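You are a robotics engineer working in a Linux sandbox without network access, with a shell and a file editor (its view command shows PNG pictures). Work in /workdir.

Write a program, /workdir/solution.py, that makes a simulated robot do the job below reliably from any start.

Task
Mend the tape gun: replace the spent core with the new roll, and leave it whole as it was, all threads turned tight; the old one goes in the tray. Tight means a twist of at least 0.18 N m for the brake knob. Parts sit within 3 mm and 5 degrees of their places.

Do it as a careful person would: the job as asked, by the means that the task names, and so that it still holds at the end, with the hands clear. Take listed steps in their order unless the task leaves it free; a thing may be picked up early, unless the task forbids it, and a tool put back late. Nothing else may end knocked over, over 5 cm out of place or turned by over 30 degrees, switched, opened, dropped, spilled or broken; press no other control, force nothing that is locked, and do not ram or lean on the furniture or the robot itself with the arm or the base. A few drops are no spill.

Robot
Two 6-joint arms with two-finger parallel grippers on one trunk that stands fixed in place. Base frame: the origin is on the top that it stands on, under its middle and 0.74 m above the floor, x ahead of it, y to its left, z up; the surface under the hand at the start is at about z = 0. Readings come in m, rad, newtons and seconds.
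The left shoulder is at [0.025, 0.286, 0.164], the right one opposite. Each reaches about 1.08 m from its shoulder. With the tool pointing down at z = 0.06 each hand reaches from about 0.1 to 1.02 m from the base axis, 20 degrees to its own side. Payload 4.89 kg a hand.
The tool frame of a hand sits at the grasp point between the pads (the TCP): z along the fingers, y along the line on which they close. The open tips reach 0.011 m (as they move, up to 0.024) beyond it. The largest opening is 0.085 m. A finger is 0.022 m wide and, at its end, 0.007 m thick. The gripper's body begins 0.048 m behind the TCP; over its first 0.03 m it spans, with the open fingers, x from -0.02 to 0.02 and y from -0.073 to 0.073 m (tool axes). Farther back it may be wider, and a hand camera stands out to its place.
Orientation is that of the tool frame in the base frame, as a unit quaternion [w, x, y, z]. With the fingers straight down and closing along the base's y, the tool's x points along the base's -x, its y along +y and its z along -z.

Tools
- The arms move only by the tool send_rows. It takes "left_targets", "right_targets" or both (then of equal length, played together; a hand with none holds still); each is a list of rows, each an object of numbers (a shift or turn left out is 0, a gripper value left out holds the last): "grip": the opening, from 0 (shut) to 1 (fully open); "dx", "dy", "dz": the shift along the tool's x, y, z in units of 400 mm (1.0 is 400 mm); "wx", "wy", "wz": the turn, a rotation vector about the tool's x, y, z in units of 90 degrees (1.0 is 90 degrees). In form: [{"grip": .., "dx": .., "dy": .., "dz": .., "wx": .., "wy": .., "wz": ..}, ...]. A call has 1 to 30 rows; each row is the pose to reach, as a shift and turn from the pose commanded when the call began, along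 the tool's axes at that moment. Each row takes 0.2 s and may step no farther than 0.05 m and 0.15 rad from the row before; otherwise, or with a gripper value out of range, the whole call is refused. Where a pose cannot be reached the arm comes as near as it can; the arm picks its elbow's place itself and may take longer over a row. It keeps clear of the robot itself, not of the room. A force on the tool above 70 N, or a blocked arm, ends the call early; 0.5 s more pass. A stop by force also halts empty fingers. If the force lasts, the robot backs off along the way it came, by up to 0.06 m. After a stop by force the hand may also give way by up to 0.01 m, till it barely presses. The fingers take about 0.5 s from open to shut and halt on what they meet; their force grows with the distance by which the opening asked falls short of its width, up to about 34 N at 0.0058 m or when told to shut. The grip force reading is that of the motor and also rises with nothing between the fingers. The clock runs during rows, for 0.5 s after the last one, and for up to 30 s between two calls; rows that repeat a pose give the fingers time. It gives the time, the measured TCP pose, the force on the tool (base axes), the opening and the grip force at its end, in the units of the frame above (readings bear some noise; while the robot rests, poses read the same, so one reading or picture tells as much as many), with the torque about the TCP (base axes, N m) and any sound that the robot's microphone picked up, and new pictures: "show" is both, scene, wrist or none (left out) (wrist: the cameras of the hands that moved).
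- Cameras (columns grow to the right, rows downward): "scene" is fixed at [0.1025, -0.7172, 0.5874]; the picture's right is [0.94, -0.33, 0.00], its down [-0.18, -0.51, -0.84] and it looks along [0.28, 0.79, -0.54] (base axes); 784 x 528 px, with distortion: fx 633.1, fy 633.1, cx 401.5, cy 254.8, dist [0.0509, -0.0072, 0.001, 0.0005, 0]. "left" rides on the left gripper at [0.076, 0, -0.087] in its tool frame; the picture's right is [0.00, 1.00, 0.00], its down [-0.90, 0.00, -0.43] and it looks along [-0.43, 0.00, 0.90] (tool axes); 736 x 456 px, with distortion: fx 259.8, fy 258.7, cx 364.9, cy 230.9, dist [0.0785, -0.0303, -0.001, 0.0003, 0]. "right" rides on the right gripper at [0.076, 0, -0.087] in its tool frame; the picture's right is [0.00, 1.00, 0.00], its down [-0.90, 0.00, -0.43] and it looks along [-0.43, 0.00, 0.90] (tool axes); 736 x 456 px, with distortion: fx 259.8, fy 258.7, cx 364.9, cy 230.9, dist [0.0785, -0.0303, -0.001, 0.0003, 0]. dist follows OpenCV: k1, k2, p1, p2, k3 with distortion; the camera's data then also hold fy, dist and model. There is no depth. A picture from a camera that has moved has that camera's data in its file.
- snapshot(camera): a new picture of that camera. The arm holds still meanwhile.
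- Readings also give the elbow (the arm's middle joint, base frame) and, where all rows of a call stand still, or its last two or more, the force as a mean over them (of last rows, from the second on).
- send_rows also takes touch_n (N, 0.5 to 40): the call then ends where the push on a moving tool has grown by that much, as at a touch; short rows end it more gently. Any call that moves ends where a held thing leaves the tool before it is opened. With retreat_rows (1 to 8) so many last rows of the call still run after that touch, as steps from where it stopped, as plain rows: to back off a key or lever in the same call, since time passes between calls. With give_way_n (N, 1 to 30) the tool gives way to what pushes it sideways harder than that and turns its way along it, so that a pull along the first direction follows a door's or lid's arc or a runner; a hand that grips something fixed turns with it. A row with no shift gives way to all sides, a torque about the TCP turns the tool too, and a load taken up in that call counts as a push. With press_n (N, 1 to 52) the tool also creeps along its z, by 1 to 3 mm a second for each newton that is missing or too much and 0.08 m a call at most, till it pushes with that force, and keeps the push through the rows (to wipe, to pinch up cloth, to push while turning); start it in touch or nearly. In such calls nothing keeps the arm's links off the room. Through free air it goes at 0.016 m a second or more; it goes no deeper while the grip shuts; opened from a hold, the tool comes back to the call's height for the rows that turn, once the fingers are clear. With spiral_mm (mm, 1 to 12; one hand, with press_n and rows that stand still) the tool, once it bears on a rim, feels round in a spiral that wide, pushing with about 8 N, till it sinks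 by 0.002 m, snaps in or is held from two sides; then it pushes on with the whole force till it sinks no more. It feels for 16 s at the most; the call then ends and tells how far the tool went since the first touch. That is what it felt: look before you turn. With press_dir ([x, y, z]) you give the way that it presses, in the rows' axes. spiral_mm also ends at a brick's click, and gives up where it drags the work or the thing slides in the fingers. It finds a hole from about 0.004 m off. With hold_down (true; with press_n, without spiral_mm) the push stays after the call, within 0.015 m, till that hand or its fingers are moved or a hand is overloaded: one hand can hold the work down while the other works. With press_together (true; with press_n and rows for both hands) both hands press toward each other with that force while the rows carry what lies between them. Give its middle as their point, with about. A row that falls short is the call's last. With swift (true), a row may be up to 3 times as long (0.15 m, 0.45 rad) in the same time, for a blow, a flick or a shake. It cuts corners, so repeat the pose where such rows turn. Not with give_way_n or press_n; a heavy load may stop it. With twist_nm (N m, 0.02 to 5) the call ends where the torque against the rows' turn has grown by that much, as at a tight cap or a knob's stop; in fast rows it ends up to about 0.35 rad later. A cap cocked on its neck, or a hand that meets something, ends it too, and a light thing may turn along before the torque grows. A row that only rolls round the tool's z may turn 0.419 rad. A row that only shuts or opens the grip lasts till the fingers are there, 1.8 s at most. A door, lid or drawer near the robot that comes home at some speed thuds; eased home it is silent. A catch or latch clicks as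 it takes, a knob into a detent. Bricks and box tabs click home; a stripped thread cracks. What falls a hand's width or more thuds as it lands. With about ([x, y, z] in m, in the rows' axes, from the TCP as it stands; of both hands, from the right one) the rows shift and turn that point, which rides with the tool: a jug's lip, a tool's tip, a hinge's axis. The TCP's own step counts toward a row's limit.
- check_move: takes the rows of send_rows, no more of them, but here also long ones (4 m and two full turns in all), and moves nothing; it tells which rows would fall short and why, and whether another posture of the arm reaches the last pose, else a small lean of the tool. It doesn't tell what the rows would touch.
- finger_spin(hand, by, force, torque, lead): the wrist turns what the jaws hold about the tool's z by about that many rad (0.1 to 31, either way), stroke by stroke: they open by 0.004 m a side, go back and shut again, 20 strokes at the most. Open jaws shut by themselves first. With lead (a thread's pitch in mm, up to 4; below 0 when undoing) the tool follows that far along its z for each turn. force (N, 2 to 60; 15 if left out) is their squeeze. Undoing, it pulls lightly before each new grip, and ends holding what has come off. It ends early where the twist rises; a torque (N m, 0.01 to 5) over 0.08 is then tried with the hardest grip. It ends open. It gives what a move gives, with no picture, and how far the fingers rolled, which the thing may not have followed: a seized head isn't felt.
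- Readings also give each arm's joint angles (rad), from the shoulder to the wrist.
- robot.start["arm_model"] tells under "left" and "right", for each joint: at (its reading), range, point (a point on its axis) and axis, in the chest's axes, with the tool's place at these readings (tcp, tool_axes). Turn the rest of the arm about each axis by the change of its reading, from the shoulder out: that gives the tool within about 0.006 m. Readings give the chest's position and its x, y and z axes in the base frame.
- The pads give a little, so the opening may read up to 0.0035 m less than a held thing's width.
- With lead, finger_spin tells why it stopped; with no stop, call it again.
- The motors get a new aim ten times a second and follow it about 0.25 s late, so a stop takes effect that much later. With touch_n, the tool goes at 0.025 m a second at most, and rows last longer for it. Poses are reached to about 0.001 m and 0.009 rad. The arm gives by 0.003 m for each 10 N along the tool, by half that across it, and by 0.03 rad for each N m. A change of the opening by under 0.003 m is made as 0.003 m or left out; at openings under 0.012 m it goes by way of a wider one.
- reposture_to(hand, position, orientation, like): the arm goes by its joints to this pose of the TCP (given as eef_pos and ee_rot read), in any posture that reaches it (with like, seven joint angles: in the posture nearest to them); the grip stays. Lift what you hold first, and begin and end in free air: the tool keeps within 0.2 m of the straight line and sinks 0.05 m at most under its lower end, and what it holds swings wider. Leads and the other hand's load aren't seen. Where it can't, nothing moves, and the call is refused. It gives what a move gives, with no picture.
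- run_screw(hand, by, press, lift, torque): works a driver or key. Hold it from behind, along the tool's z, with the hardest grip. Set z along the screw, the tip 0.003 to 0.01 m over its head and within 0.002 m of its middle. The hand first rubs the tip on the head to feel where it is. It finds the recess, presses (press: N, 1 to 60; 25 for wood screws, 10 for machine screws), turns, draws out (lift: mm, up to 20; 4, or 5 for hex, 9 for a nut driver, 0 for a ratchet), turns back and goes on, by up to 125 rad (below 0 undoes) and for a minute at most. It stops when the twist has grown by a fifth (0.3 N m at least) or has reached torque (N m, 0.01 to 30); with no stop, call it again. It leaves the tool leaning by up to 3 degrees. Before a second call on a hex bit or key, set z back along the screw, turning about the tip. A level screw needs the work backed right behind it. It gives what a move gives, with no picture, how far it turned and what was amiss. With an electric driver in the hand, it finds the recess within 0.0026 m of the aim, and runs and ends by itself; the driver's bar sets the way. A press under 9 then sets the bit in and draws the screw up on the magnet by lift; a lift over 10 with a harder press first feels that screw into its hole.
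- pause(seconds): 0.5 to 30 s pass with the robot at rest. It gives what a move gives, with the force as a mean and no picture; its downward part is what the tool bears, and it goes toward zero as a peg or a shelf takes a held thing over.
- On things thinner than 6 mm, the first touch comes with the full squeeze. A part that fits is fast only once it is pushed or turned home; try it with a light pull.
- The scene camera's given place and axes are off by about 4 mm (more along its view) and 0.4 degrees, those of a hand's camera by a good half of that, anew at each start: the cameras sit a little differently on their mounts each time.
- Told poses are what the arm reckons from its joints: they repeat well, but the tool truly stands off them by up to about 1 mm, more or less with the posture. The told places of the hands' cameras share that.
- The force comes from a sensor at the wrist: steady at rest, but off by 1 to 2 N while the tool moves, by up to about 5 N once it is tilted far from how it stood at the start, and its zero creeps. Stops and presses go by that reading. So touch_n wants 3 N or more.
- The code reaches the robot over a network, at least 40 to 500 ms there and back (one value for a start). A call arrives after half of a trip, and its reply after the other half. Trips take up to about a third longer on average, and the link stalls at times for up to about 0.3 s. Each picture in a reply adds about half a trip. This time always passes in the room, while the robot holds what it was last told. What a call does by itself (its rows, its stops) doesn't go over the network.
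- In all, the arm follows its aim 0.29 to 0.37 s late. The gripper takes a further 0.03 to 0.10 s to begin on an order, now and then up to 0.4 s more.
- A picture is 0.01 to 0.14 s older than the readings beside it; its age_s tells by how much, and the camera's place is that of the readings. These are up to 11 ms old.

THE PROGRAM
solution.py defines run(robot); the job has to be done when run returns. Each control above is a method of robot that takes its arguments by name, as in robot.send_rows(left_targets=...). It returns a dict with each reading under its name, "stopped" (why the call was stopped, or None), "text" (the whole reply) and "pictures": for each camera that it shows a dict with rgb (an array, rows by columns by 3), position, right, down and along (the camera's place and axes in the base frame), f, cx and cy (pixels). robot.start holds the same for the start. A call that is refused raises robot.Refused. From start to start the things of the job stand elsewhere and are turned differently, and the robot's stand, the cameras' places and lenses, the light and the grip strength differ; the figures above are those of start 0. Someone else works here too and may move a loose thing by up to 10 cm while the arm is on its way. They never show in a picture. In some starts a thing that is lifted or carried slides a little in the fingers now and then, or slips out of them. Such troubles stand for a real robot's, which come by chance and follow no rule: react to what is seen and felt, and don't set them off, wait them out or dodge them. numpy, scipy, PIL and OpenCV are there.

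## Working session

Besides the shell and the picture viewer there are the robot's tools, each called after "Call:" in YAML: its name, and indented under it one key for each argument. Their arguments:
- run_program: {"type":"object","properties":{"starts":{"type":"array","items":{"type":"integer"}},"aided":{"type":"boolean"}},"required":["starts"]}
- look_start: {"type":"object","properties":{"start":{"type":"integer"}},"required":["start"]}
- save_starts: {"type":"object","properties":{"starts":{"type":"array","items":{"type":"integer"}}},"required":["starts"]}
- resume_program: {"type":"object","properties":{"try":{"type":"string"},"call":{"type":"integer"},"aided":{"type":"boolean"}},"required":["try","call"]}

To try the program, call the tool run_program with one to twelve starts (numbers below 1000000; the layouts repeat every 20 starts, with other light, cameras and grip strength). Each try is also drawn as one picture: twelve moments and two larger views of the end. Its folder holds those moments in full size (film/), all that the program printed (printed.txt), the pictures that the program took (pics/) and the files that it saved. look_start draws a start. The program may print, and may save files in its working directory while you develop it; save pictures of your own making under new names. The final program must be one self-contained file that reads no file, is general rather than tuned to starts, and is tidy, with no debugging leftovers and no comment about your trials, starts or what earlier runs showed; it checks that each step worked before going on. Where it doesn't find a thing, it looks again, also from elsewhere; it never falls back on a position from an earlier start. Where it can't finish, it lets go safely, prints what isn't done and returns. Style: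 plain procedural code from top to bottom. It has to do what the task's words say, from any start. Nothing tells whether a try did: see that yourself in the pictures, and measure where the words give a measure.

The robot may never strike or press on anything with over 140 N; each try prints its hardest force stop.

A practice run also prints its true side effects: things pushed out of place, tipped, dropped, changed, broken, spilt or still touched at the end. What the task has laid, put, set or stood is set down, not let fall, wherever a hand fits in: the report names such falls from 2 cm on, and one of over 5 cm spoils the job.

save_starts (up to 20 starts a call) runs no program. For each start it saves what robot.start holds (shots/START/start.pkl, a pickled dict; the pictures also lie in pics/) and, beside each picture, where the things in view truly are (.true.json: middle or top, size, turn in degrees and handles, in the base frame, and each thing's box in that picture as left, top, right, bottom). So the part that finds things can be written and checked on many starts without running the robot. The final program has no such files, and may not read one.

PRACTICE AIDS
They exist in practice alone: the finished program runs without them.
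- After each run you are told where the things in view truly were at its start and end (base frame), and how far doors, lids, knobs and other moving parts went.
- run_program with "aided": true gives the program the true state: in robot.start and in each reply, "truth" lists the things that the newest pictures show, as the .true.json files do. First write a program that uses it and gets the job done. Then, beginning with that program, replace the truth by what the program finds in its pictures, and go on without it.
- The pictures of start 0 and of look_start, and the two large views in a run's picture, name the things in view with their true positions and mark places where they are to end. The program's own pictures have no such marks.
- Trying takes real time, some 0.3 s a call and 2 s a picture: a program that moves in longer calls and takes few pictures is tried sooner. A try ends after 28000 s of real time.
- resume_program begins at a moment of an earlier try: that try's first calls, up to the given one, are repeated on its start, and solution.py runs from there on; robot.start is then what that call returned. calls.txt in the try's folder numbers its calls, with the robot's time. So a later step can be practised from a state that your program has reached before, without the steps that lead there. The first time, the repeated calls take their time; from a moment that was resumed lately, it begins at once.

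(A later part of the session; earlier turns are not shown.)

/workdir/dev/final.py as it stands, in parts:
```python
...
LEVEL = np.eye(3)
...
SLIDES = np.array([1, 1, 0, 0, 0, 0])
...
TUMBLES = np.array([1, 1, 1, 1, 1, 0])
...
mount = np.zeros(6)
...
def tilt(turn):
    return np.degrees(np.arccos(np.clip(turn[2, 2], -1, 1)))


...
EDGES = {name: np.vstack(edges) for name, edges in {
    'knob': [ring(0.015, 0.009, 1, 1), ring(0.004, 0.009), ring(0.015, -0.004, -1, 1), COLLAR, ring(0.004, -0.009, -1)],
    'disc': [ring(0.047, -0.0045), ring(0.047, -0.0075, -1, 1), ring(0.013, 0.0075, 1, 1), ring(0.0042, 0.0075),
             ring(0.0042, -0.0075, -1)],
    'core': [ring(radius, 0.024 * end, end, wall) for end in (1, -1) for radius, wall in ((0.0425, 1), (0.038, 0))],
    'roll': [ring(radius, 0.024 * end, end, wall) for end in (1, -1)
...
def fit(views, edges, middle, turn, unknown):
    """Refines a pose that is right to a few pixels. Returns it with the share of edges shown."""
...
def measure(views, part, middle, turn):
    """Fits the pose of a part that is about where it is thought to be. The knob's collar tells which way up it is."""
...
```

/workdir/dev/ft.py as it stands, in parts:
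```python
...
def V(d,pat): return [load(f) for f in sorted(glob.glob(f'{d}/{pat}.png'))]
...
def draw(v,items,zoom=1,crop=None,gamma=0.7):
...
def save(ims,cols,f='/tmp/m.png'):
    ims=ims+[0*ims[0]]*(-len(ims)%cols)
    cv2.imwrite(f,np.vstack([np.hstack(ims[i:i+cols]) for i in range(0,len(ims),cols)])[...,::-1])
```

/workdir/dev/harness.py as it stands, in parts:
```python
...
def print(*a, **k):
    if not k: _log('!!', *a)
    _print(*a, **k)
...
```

```bash
cd /workdir; awk '/> discard_core/{f=1} f' runs/039_start601/log.txt | grep -v "near()" | cut -c1-230 | head -150
```

```text
> discard_core()
 . #144 251s r [355.6 280.0 134.7] [-0.2 -0.3 0.0] F[-0.5 0.0 -0.5] T[-0.02 -0.09 -0.03] w68.1  
 . #145 snap v018
 . #146 253s r [355.9 279.9 134.6] [79.9 0.1 -0.1] F[-0.3 -0.4 0.4] T[0.05 -0.05 -0.02] w68.1  
 . #147 snap v019
 = search() tray [352.6 289.9 -0.0] h89.6 t0.0 q0.59  
 = stands_at(tray) True [352.6 289.9 -0.0] h89.6 t0.0 
 > confirm(core)
  . #148 256s r [407.7 21.8 134.6] [79.8 0.1 -0.1] F[-0.3 0.4 0.0] T[-0.06 -0.06 -0.02] w68.1  
  . #149 snap v020
  . #150 259s r [408.2 21.7 134.5] [-0.3 -0.2 -0.1] F[0.1 0.4 -0.1] T[-0.06 0.00 -0.02] w68.1  
  . #151 snap v021
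  = measure(core) [406.3 22.1 39.7] h-0.0 t3.0 q0.83  
  = search() gun with knob [406.7 20.9 -0.0] h80.4 t0.0 q0.38  
  = search() gun with disc [406.2 20.7 -0.0] h80.4 t0.0 q0.39  
  = search() gun with core [407.4 22.2 -0.0] h80.8 t0.0 q0.72  
  = search() gun bare [407.8 22.2 -0.0] h80.8 t0.0 q0.51  
  = stands_at(gun) True [407.4 22.2 -0.0] h80.8 t0.0 
 > pick(core)
  = roomiest(core) [447.8 15.8 71.7] [80.8 -0.3 3.0] 0.0 
  . #153 263s r [450.1 16.3 134.9] [80.7 -0.5 3.0] F[-0.8 0.3 -0.5] T[-0.05 -0.11 -0.03] w21.2  
  . #154 265s r [450.1 16.2 106.6] [80.5 -0.5 3.0] F[-0.4 0.1 0.3] T[-0.02 -0.08 -0.02] w21.2  
  . #155 snap v022
  . #156 266s r [450.1 16.2 106.7] [80.5 -0.5 3.0] F[-0.5 -0.1 0.5] T[0.01 -0.10 -0.01] w21.2  
  . #157 268s r [448.7 16.1 71.5] [80.5 -0.5 3.0] F[-0.9 0.3 0.2] T[-0.06 -0.14 -0.02] w21.2 {'touch_n': 5} 
  . #158 270s r [448.7 16.1 71.7] [80.7 -0.5 2.9] F[-0.3 -0.6 0.2] T[0.00 -0.14 0.00] w5.5  
 > set_down()
  = roomiest(core) [392.4 283.4 70.9] [80.8 -0.0 -0.0] 0 
  . #160 272s r [448.0 16.1 166.1] [80.7 -0.4 2.6] F[-0.3 0.0 -4.0] T[-0.14 -0.39 -0.03] w6.0  
  . #161 275s r [393.3 283.6 165.6] [80.8 -0.3 -0.1] F[0.0 -0.7 -3.9] T[-0.09 -0.43 0.03] w7.6  
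  . #162 276s r [393.4 283.4 122.8] [80.7 -0.2 0.0] F[-0.3 -0.3 -2.7] T[-0.03 -0.34 -0.01] w6.4  
  . #163 278s r [393.6 283.6 107.0] [80.7 -0.0 0.6] F[-0.8 0.0 -1.4] T[0.04 -0.11 -0.02] w5.5 {'touch_n': 4} stopped in row 2 (right hand): TOUCH; the commanded pose now lies on the row's line, as far along as the tool got
!! Trying to put the spent core in the tray: something is in the way of the core.
> back_off()
 = free_spot() [297.4 -212.8 9.0] 
 > set_down()
  = roomiest(core) [337.2 -219.3 66.9] [80.7 -0.0 -0.0] 0 
  . #165 280s r [393.1 283.3 146.0] [80.6 -0.3 -0.1] F[0.0 -0.7 -4.4] T[-0.07 -0.44 -0.03] w6.4  
  . #166 284s r [335.9 -219.3 145.4] [80.8 0.0 -0.7] F[-0.3 0.6 -3.3] T[-0.21 -0.38 -0.02] w6.4  
  . #167 285s r [336.3 -219.4 117.9] [80.8 0.1 -0.7] F[-0.1 0.3 -2.8] T[-0.17 -0.35 -0.01] w6.4  
  . #168 288s r [337.1 -219.6 84.2] [80.8 0.3 -0.0] F[0.1 0.0 -0.2] T[-0.01 0.01 -0.04] w5.5 {'touch_n': 4} stopped in row 2 (right hand): TOUCH; the commanded pose now lies on the row's line, as far along as the tool got
 !! While putting a part down, something is in the way of the core.
 = free_spot() [382.4 -182.8 9.0] 
 > set_down()
  = roomiest(core) [422.2 -189.3 66.9] [80.8 -0.0 -0.0] 0 
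  . #170 290s r [422.0 -188.8 118.5] [80.4 -0.3 -0.4] F[-0.6 -0.4 0.4] T[-0.02 -0.08 0.01] w5.5  
  . #171 291s r [422.0 -189.0 117.7] [80.3 -0.1 -0.4] F[-1.0 0.2 0.4] T[-0.02 -0.12 -0.04] w5.5 {'touch_n': 4} stopped in row 1 (right hand): TOUCH; the commanded pose now lies on the row's line, as far along as the tool got
 !! While putting a part down, something is in the way of the core.
 = free_spot() [247.4 -277.8 9.0] 
 > set_down()
  = roomiest(core) [287.1 -284.6 66.9] [80.3 -0.0 -0.0] 0 
  . #173 293s r [287.1 -284.8 118.2] [80.7 -0.3 -0.2] F[0.5 0.0 -0.2] T[0.02 -0.02 -0.03] w5.5  
  . #174 294s r [287.5 -285.2 117.5] [80.8 -0.3 -0.2] F[0.2 0.2 0.5] T[0.00 -0.06 -0.03] w5.5 {'touch_n': 4} stopped in row 1 (right hand): TOUCH; the commanded pose now lies on the row's line, as far along as the tool got
 !! While putting a part down, something is in the way of the core.
 . #175 295s r [287.4 -285.2 117.4] [80.8 -0.3 -0.2] F[-0.4 0.1 -0.4] T[-0.02 -0.06 -0.04] w17.9  
 . #176 297s r [287.5 -285.1 219.7] [80.8 -0.3 -0.2] F[0.0 -0.1 -0.6] T[0.01 0.00 -0.05] w17.9  
> discard_core()
 . #177 301s r [355.5 270.5 138.0] [79.8 0.2 0.1] F[-0.1 -0.2 0.0] T[0.02 -0.02 -0.02] w68.1  
 . #178 302s r [355.6 289.6 136.7] [79.8 0.2 0.1] F[0.1 -0.6 0.4] T[0.08 0.01 -0.01] w68.1  
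 . #179 304s r [355.7 289.7 135.8] [79.8 0.2 0.1] F[0.2 -0.4 0.3] T[0.05 0.01 -0.01] w68.1  
 . #180 snap v023
 . #181 306s r [355.7 289.7 135.7] [-0.2 0.1 -0.1] F[-0.3 -0.4 -0.1] T[0.06 -0.06 -0.03] w68.1  
 . #182 snap v024
 = search() tray [352.6 290.9 -0.0] h90.0 t0.0 q0.62  
 = stands_at(tray) True [352.6 290.9 -0.0] h90.0 t0.0 
 > confirm(core)
  . #183 308s r [355.6 270.8 136.5] [-0.1 0.1 -0.1] F[-0.1 0.1 -0.1] T[-0.01 -0.02 -0.02] w68.1  
  . #184 312s r [247.2 -278.5 136.2] [-0.1 0.2 -0.1] F[-0.1 0.2 0.0] T[-0.03 -0.02 -0.03] w68.1  
  . #185 313s r [247.2 -278.5 135.5] [-0.1 0.1 -0.1] F[-0.2 0.4 -0.1] T[-0.06 -0.03 -0.03] w68.1  
  . #186 snap v025
  . #187 316s r [247.9 -278.8 136.4] [79.7 0.2 0.1] F[0.1 0.0 -0.3] T[-0.01 0.01 -0.03] w68.1  
  . #188 317s r [247.9 -278.9 135.0] [79.6 0.3 0.2] F[-0.2 -0.3 0.0] T[0.04 -0.03 -0.02] w68.1  
  . #189 snap v026
  = measure(core) [249.2 -291.8 78.7] h0.0 t2.8 q0.37  
 > hunt(core)
  . #190 321s r [249.8 -278.8 220.2] [-0.1 0.0 20.2] F[0.0 0.5 -1.3] T[-0.05 0.03 -0.03] w85.1  
  . #191 snap v027
  . #192 323s r [274.9 -350.5 219.8] [-0.1 0.1 20.2] F[-0.3 1.6 -0.8] T[-0.21 -0.02 0.02] w85.1  
  . #193 324s r [274.1 -368.5 219.9] [-0.1 0.0 20.2] F[0.2 1.4 -0.6] T[-0.19 0.03 0.01] w85.1  
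  . #194 snap v028
  . #195 326s r [277.5 -278.7 220.1] [-0.1 0.0 20.2] F[-0.5 0.4 -0.6] T[-0.04 -0.06 -0.03] w85.1  
  . #196 snap v029
  . #197 328s r [249.8 -188.6 220.6] [-0.1 -0.1 20.2] F[-0.3 0.4 -0.3] T[-0.04 -0.05 -0.04] w85.1  
  . #198 snap v030
  = search() core [267.2 -279.0 57.2] h-3.8 t33.5 q0.83  11.1cpu
  = candidates(core) [267.2 -279.0 57.2] h-3.8 t33.5 11.4cpu
  > confirm(core)
   . #199 341s r [266.9 -279.1 139.3] [-0.2 -0.1 0.1] F[0.1 -0.2 0.0] T[0.03 0.01 -0.03] w68.1  
   . #200 343s r [267.4 -279.0 135.5] [-0.1 -0.1 0.0] F[0.2 0.1 0.2] T[-0.01 0.03 -0.03] w68.1  
   . #201 snap v031
   . #202 345s r [267.2 -278.8 136.1] [80.0 0.0 -0.0] F[-0.1 0.2 0.0] T[-0.04 -0.03 -0.04] w68.1  
   . #203 346s r [267.1 -278.6 135.0] [79.9 0.0 -0.0] F[-0.4 0.0 0.4] T[-0.01 -0.07 -0.04] w68.1  
   . #204 snap v032
   = measure(core) [267.4 -278.3 59.3] h-4.4 t35.2 q0.84  
 > lay_out(core)
  > pick(core)
   . check right hand would fall short: row 5, 6, 7, 8 (row 5: the arm would meet the robot's body; short by 0.
   . check right hand would fall short: row 3, 4, 5, 6, 7, 8 (row 3: the arm would meet the robot's body; short
   . check right hand would fall short: row 5, 6, 7, 8 (row 5: the arm would meet the robot's body; short by 0.
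   . check right hand would fall short: row 5, 6, 7, 8 (row 5: the arm would meet the robot's body; short by 0.
   . check right hand would fall short: row 3, 4, 5, 6, 7, 8 (row 3: the arm would meet the robot's body; short
   . check right hand would fall short: row 4, 5, 6, 7, 8 (row 4: the arm would meet the robot's body; short by
   . check right hand would fall short: row 5, 6, 7, 8 (row 5: the arm would meet the robot's body; short by 0.
   . check right hand would fall short: row 4, 5, 6, 7, 8 (row 4: the arm would meet the robot's body; short by
   . check right hand would fall short: row 5, 6, 7, 8 (row 5: the arm would meet the robot's body; short by 0.
   . check right hand would fall short: row 3, 4, 5, 6, 7, 8 (row 3: the arm would meet the robot's body; short
   . check right hand would fall short: row 4, 5, 6, 7, 8 (row 4: the arm would meet the robot's body; short by
   . check right hand would fall short: row 4, 5, 6, 7, 8 (row 4: the arm would meet the robot's body; short by
   . check right hand would fall short: row 5, 6, 7, 8 (row 5: the arm would meet the robot's body; short by 0.
   . check right hand would fall short: row 3, 4, 5, 6, 7, 8 (row 3: the arm would meet the robot's body; short
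   . check right hand would fall short: row 4, 5, 6, 7, 8 (row 4: the arm would meet the robot's body; short by
   . check right hand would fall short: row 4, 5, 6, 7, 8 (row 4: the arm would meet the robot's body; short by
   . check right hand would fall short: row 5, 6, 7, 8 (row 5: the arm would meet the robot's body; short by 0.
   . check right hand would fall short: row 3, 4, 5, 6, 7, 8 (row 3: the arm would meet the robot's body; short
   . check right hand would fall short: row 5, 6, 7, 8 (row 5: the arm would meet the robot's body; short by 0.
   . check right hand would fall short: row 4, 5, 6, 7, 8 (row 4: the arm would meet the robot's body; short by
   . check right hand would fall short: row 3, 4, 5, 6, 7, 8 (row 3: the arm would meet the robot's body; short
   . check right hand would fall short: row 5, 6, 7, 8 (row 5: the arm would meet the robot's body; short by 0.
   . check right hand would fall short: row 5, 6, 7, 8 (row 5: the arm would meet the robot's body; short by 0.
   . check right hand would fall short: row 4, 5, 6, 7, 8 (row 4: the arm would meet the robot's body; short by
   . check right hand would fall short: row 3, 4, 5, 6, 7, 8 (row 3: the arm would meet the robot's body; short
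   . check right hand would fall short: row 5, 6, 7, 8 (row 5: the arm would meet the robot's body; short by 0.
   . check right hand would fall short: row 4, 5, 6, 7, 8 (row 4: the arm would meet the robot's body; short by
   . check right hand would fall short: row 5, 6, 7, 8 (row 5: the arm would meet the robot's body; short by 0.
   . check right hand would fall short: row 5, 6, 7, 8 (row 5: the arm would meet the robot's body; short by 0.
   . check right hand would fall short: row 3, 4, 5, 6, 7, 8 (row 3: the arm would meet the robot's body; short
   . check right hand would fall short: row 5, 6, 7, 8 (row 5: the arm would meet the robot's body; short by 0.
   . check right hand would fall short: row 4, 5, 6, 7, 8 (row 4: the arm would meet the robot's body; short by
   . check right hand would fall short: row 3, 4, 5, 6, 7, 8 (row 3: the arm would meet the robot's body; short
   . check right hand would fall short: row 5, 6, 7, 8 (row 5: the arm would meet the robot's body; short by 0.
   . check right hand would fall short: row 4, 5, 6, 7, 8 (row 4: the arm would meet the robot's body; short by
   . check right hand would fall short: row 5, 6, 7, 8 (row 5: the arm would meet the robot's body; short by 0.
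   . check right hand would fall short: row 4, 5, 6, 7, 8 (row 4: the arm would meet the robot's body; short by
   . check right hand would fall short: row 4, 5, 6, 7, 8 (row 4: the arm would meet the robot's body; short by
   . check right hand would fall short: row 4, 5, 6, 7, 8 (row 4: the arm would meet the robot's body; short by
   . check right hand would fall short: row 4, 5, 6, 7, 8 (row 4: the arm would meet the robot's body; short by
   . check right hand would fall short: row 4, 5, 6, 7, 8 (row 4: the arm would meet the robot's body; short by
   . check right hand would fall short: row 4, 5, 6, 7, 8 (row 4: the arm would meet the robot's body; short by
   . check right hand would fall short: row 3, 4, 5, 6, 7, 8 (row 3: the arm would meet the robot's body; short
   . check right hand would fall short: row 4, 5, 6, 7, 8 (row 4: the arm would meet the robot's body; short by
   . check right hand would fall short: row 3, 4, 5, 6, 7, 8 (row 3: the arm would meet the robot's body; short
   . check right hand would fall short: row 4, 5, 6, 7, 8 (row 4: the arm would meet the robot's body; short by
   . check right hand would fall short: row 3, 4, 5, 6, 7, 8 (row 3: the arm would meet the robot's body; short
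   . check right hand would fall short: row 4, 5, 6, 7, 8 (row 4: the arm would meet the robot's body; short by
   . check right hand would fall short: row 3, 4, 5, 6, 7, 8 (row 3: the arm would meet the robot's body; short
   . check right hand would fall short: row 4, 5, 6, 7, 8 (row 4: the arm would meet the robot's body; short by
   . check right hand would fall short: row 3, 4, 5, 6, 7, 8 (row 3: the arm would meet the robot's body; short
   . check right hand would fall short: row 4, 5, 6, 7, 8 (row 4: the arm would meet the robot's body; short by
   = roomiest(core) [284.2 -314.6 92.3] [39.3 -18.0 17.5] 0.06 
   . #258 358s r [266.9 -278.8 143.4] [79.9 0.0 -0.0] F[-0.1 0.4 -0.2] T[-0.07 -0.02 -0.05] w68.1  
```

View /workdir/runs/039_start601/film.png

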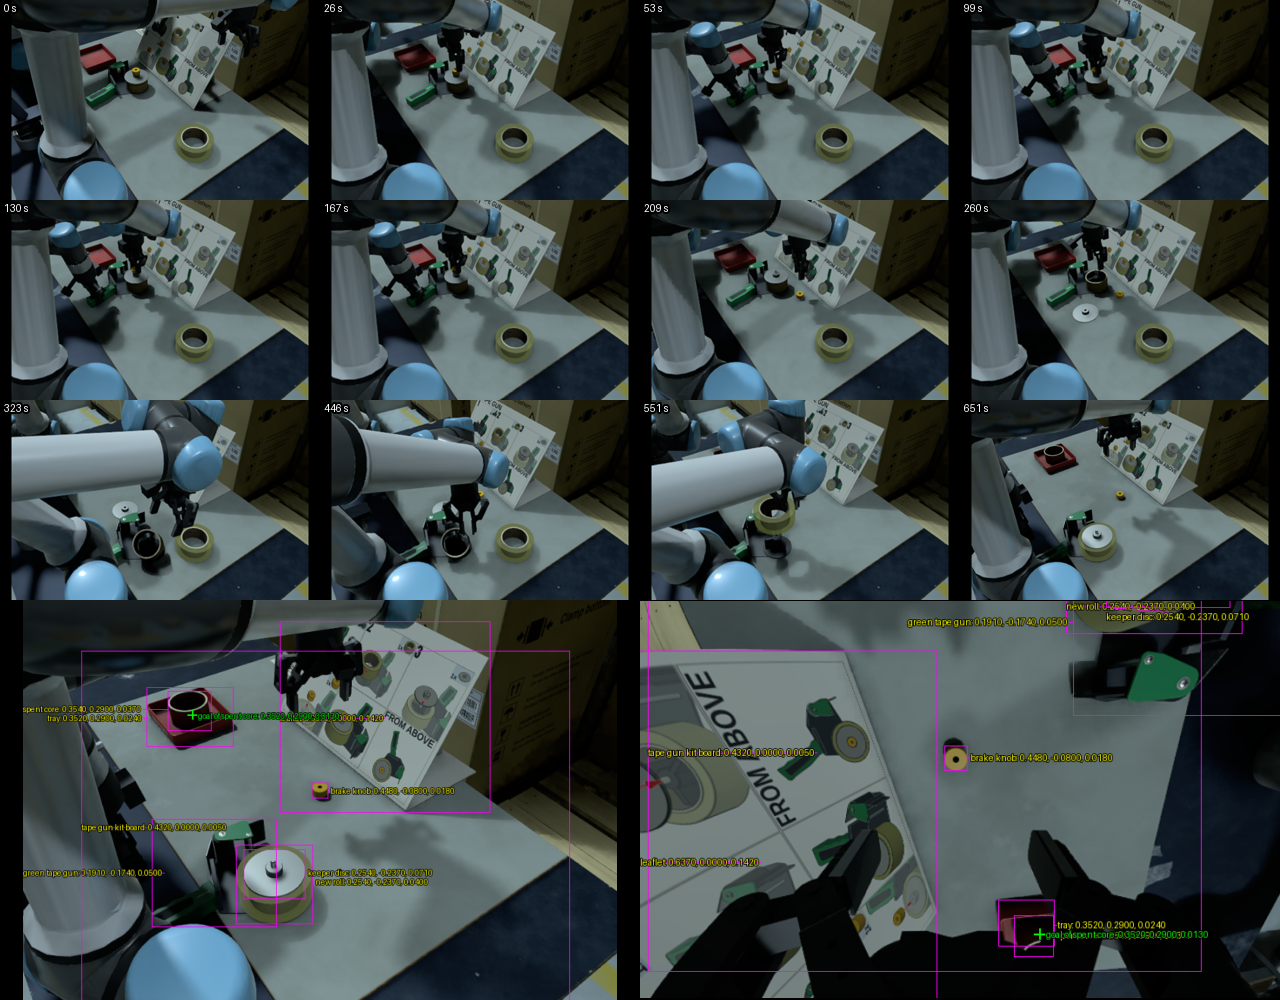

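```bash
cd /workdir; grep -h "calibrate" runs/039_*/log.txt runs/032_*/log.txt | cut -c1-150; grep -E "calibrate|measure|stands_at" runs/039_start601/log.txt | head -14 | cut -c1-150; cd dev; cat > /tmp/t.py <<'E'
import sys; sys.path.insert(0,'/workdir/dev')
from ft import *
d='/workdir/runs/039_start601'
vs=V(d,'v02[01]'); mount[:]=vs[0]['d']['mount']
c0=np.array([0.4074,0.0222,0.0395])
free=measure(vs,'core',c0,LEVEL); lev=fit(vs,EDGES['core'],c0,LEVEL,SLIDES)
print(free[0]*1e3,tilt(free[1]),free[2],lev[0]*1e3,lev[2])
for v in vs: print([ (r[0]*1e3,round(tilt(r[1]),1),round(r[2],2)) for r in (fit([v],EDGES['core'],c0,LEVEL,u) for u in (SLIDES,TUMBLES))])
save([draw(v,[(EDGES['core'],*free[:2]),(EDGES['core'],*lev[:2])],3,(c0,130)) for v in vs],2)
E
python3 /tmp/t.py
```

```text
 = calibrate() [407.3 -30.4 -0.0] h0.0 t0.0 q0.82 [0.4 3.7 0.8 0.9 0.1 0.1]  
 = calibrate() [406.6 20.6 -0.0] h-0.0 t0.0 q0.75 [1.7 4.1 -7.0 0.7 -0.0 0.1]  
 = calibrate() [406.3 20.8 0.0] h0.0 t0.0 q0.85 [1.9 -2.4 0.8 -0.5 0.5 0.3]  
 = calibrate() [407.3 19.7 -0.0] h-0.0 t0.0 q0.86 [-0.0 -2.7 -0.4 -0.4 -0.0 -0.0]  
 = calibrate() [407.3 20.7 -0.0] h-0.0 t0.0 q0.81 [-4.2 0.8 -0.9 0.0 0.9 0.2]  
 = calibrate() [407.0 20.4 0.0] h0.0 t0.0 q0.84 [2.3 -0.7 2.8 0.1 0.4 0.3]  
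 = calibrate() [407.6 20.1 0.0] h0.0 t0.0 q0.84 [-1.1 2.3 3.9 -0.1 0.4 0.1]  
 = calibrate() [407.1 -80.5 -0.0] h0.0 t0.0 q0.86 [0.8 -1.6 -2.2 -0.7 0.2 0.1]  
 = calibrate() [406.6 120.3 -0.0] h-0.0 t0.0 q0.85 [0.8 0.5 -0.2 0.1 0.1 0.1]  
 = calibrate() [407.1 20.5 -0.0] h0.0 t0.0 q0.85 [0.3 -0.5 -0.5 -0.1 -0.0 -0.0]  
 = calibrate() [408.0 -79.9 -0.0] h-0.0 t0.0 q0.84 [0.0 -1.5 -0.9 -0.4 -0.1 -0.1]  
 = calibrate() [406.9 -29.7 -0.0] h0.0 t0.0 q0.86 [1.2 -0.5 -1.7 -0.4 0.4 0.2]  
 = calibrate() [406.6 20.2 -0.0] h0.0 t0.0 q0.85 [0.3 -0.9 0.7 -0.6 0.3 0.2]  
 = calibrate() [408.1 20.0 -0.0] h-0.0 t0.0 q0.85 [0.1 -3.3 2.1 -0.7 -0.4 -0.2]  
 = calibrate() [407.5 19.6 -0.0] h0.0 t0.0 q0.77 [0.7 2.2 1.7 0.2 -0.1 -0.0]  
 = calibrate() [406.6 20.4 -0.0] h0.0 t0.0 q0.84 [0.9 1.0 0.3 -0.4 0.4 0.2]  
 = calibrate() [406.9 -29.3 -0.0] h0.0 t0.0 q0.84 [0.8 -0.2 -5.3 -0.1 0.6 0.3]  
 = calibrate() [406.2 -79.7 -0.0] h0.0 t0.0 q0.81 [2.2 1.2 -5.0 -0.4 0.0 0.1]  
 = calibrate() [407.2 19.9 -0.0] h0.0 t0.0 q0.84 [0.2 1.3 -0.6 0.4 0.0 0.0]  
 = calibrate() [406.3 19.3 -0.0] h0.0 t0.0 q0.85 [-0.1 -0.0 2.9 -0.5 0.7 0.3]  
 = calibrate() [406.1 120.6 0.0] h0.0 t0.0 q0.78 [1.0 0.1 -0.5 0.1 -0.0 0.0]  
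 = calibrate() [407.8 -79.9 -0.0] h0.0 t0.0 q0.82 [-1.0 1.8 1.4 -0.3 0.5 0.2]  
 = calibrate() [407.3 -30.6 -0.0] h0.0 t0.0 q0.81 [1.4 2.3 -5.4 0.5 0.1 0.1]  
 = calibrate() [407.2 68.9 -0.0] h-0.0 t0.0 q0.81 [1.7 -0.3 1.0 -0.6 0.6 0.4]  
 = calibrate() [406.6 20.6 -0.0] h-0.0 t0.0 q0.75 [1.7 4.1 -7.0 0.7 -0.0 0.1]  
  = measure(knob) [406.9 19.6 88.2] h-0.0 t4.5 q0.76  
  = stands_at(gun) True [407.5 20.3 -0.0] h79.6 t0.0 
    = measure(knob) [406.9 20.1 88.2] h-0.0 t4.3 q0.79  
    = stands_at(gun) True [407.5 21.0 -0.0] h80.2 t0.0 
   = measure(knob) [447.7 -79.1 17.8] h162.9 t2.5 q0.88  
  = measure(disc) [408.0 22.5 70.7] h-0.0 t1.8 q0.74  
  = stands_at(gun) True [408.0 21.8 -0.0] h80.6 t0.0 
   = measure(disc) [297.9 -77.7 16.1] h0.1 t1.8 q0.68  
 = stands_at(tray) True [352.6 289.9 -0.0] h89.6 t0.0 
  = measure(core) [406.3 22.1 39.7] h-0.0 t3.0 q0.83  
  = stands_at(gun) True [407.4 22.2 -0.0] h80.8 t0.0 
 = stands_at(tray) True [352.6 290.9 -0.0] h90.0 t0.0 
  = measure(core) [249.2 -291.8 78.7] h0.0 t2.8 q0.37  
[406.3  22.1  39.8] 3.001984605938125 0.8302070089856034 [407.2  22.4  39.5] 0.8208196603568496
[(array([406.7,  22.8,  39.5]), np.float64(0.0), np.float64(0.81)), (array([407.2,  23.6,  37.3]), np.float64(0.5), np.float64(0.84))]
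[(array([407.5,  21.8,  39.5]), np.float64(0.0), np.float64(0.85)), (array([408.4,  22. ,  37.4]), np.float64(0.7), np.float64(0.89))]
```

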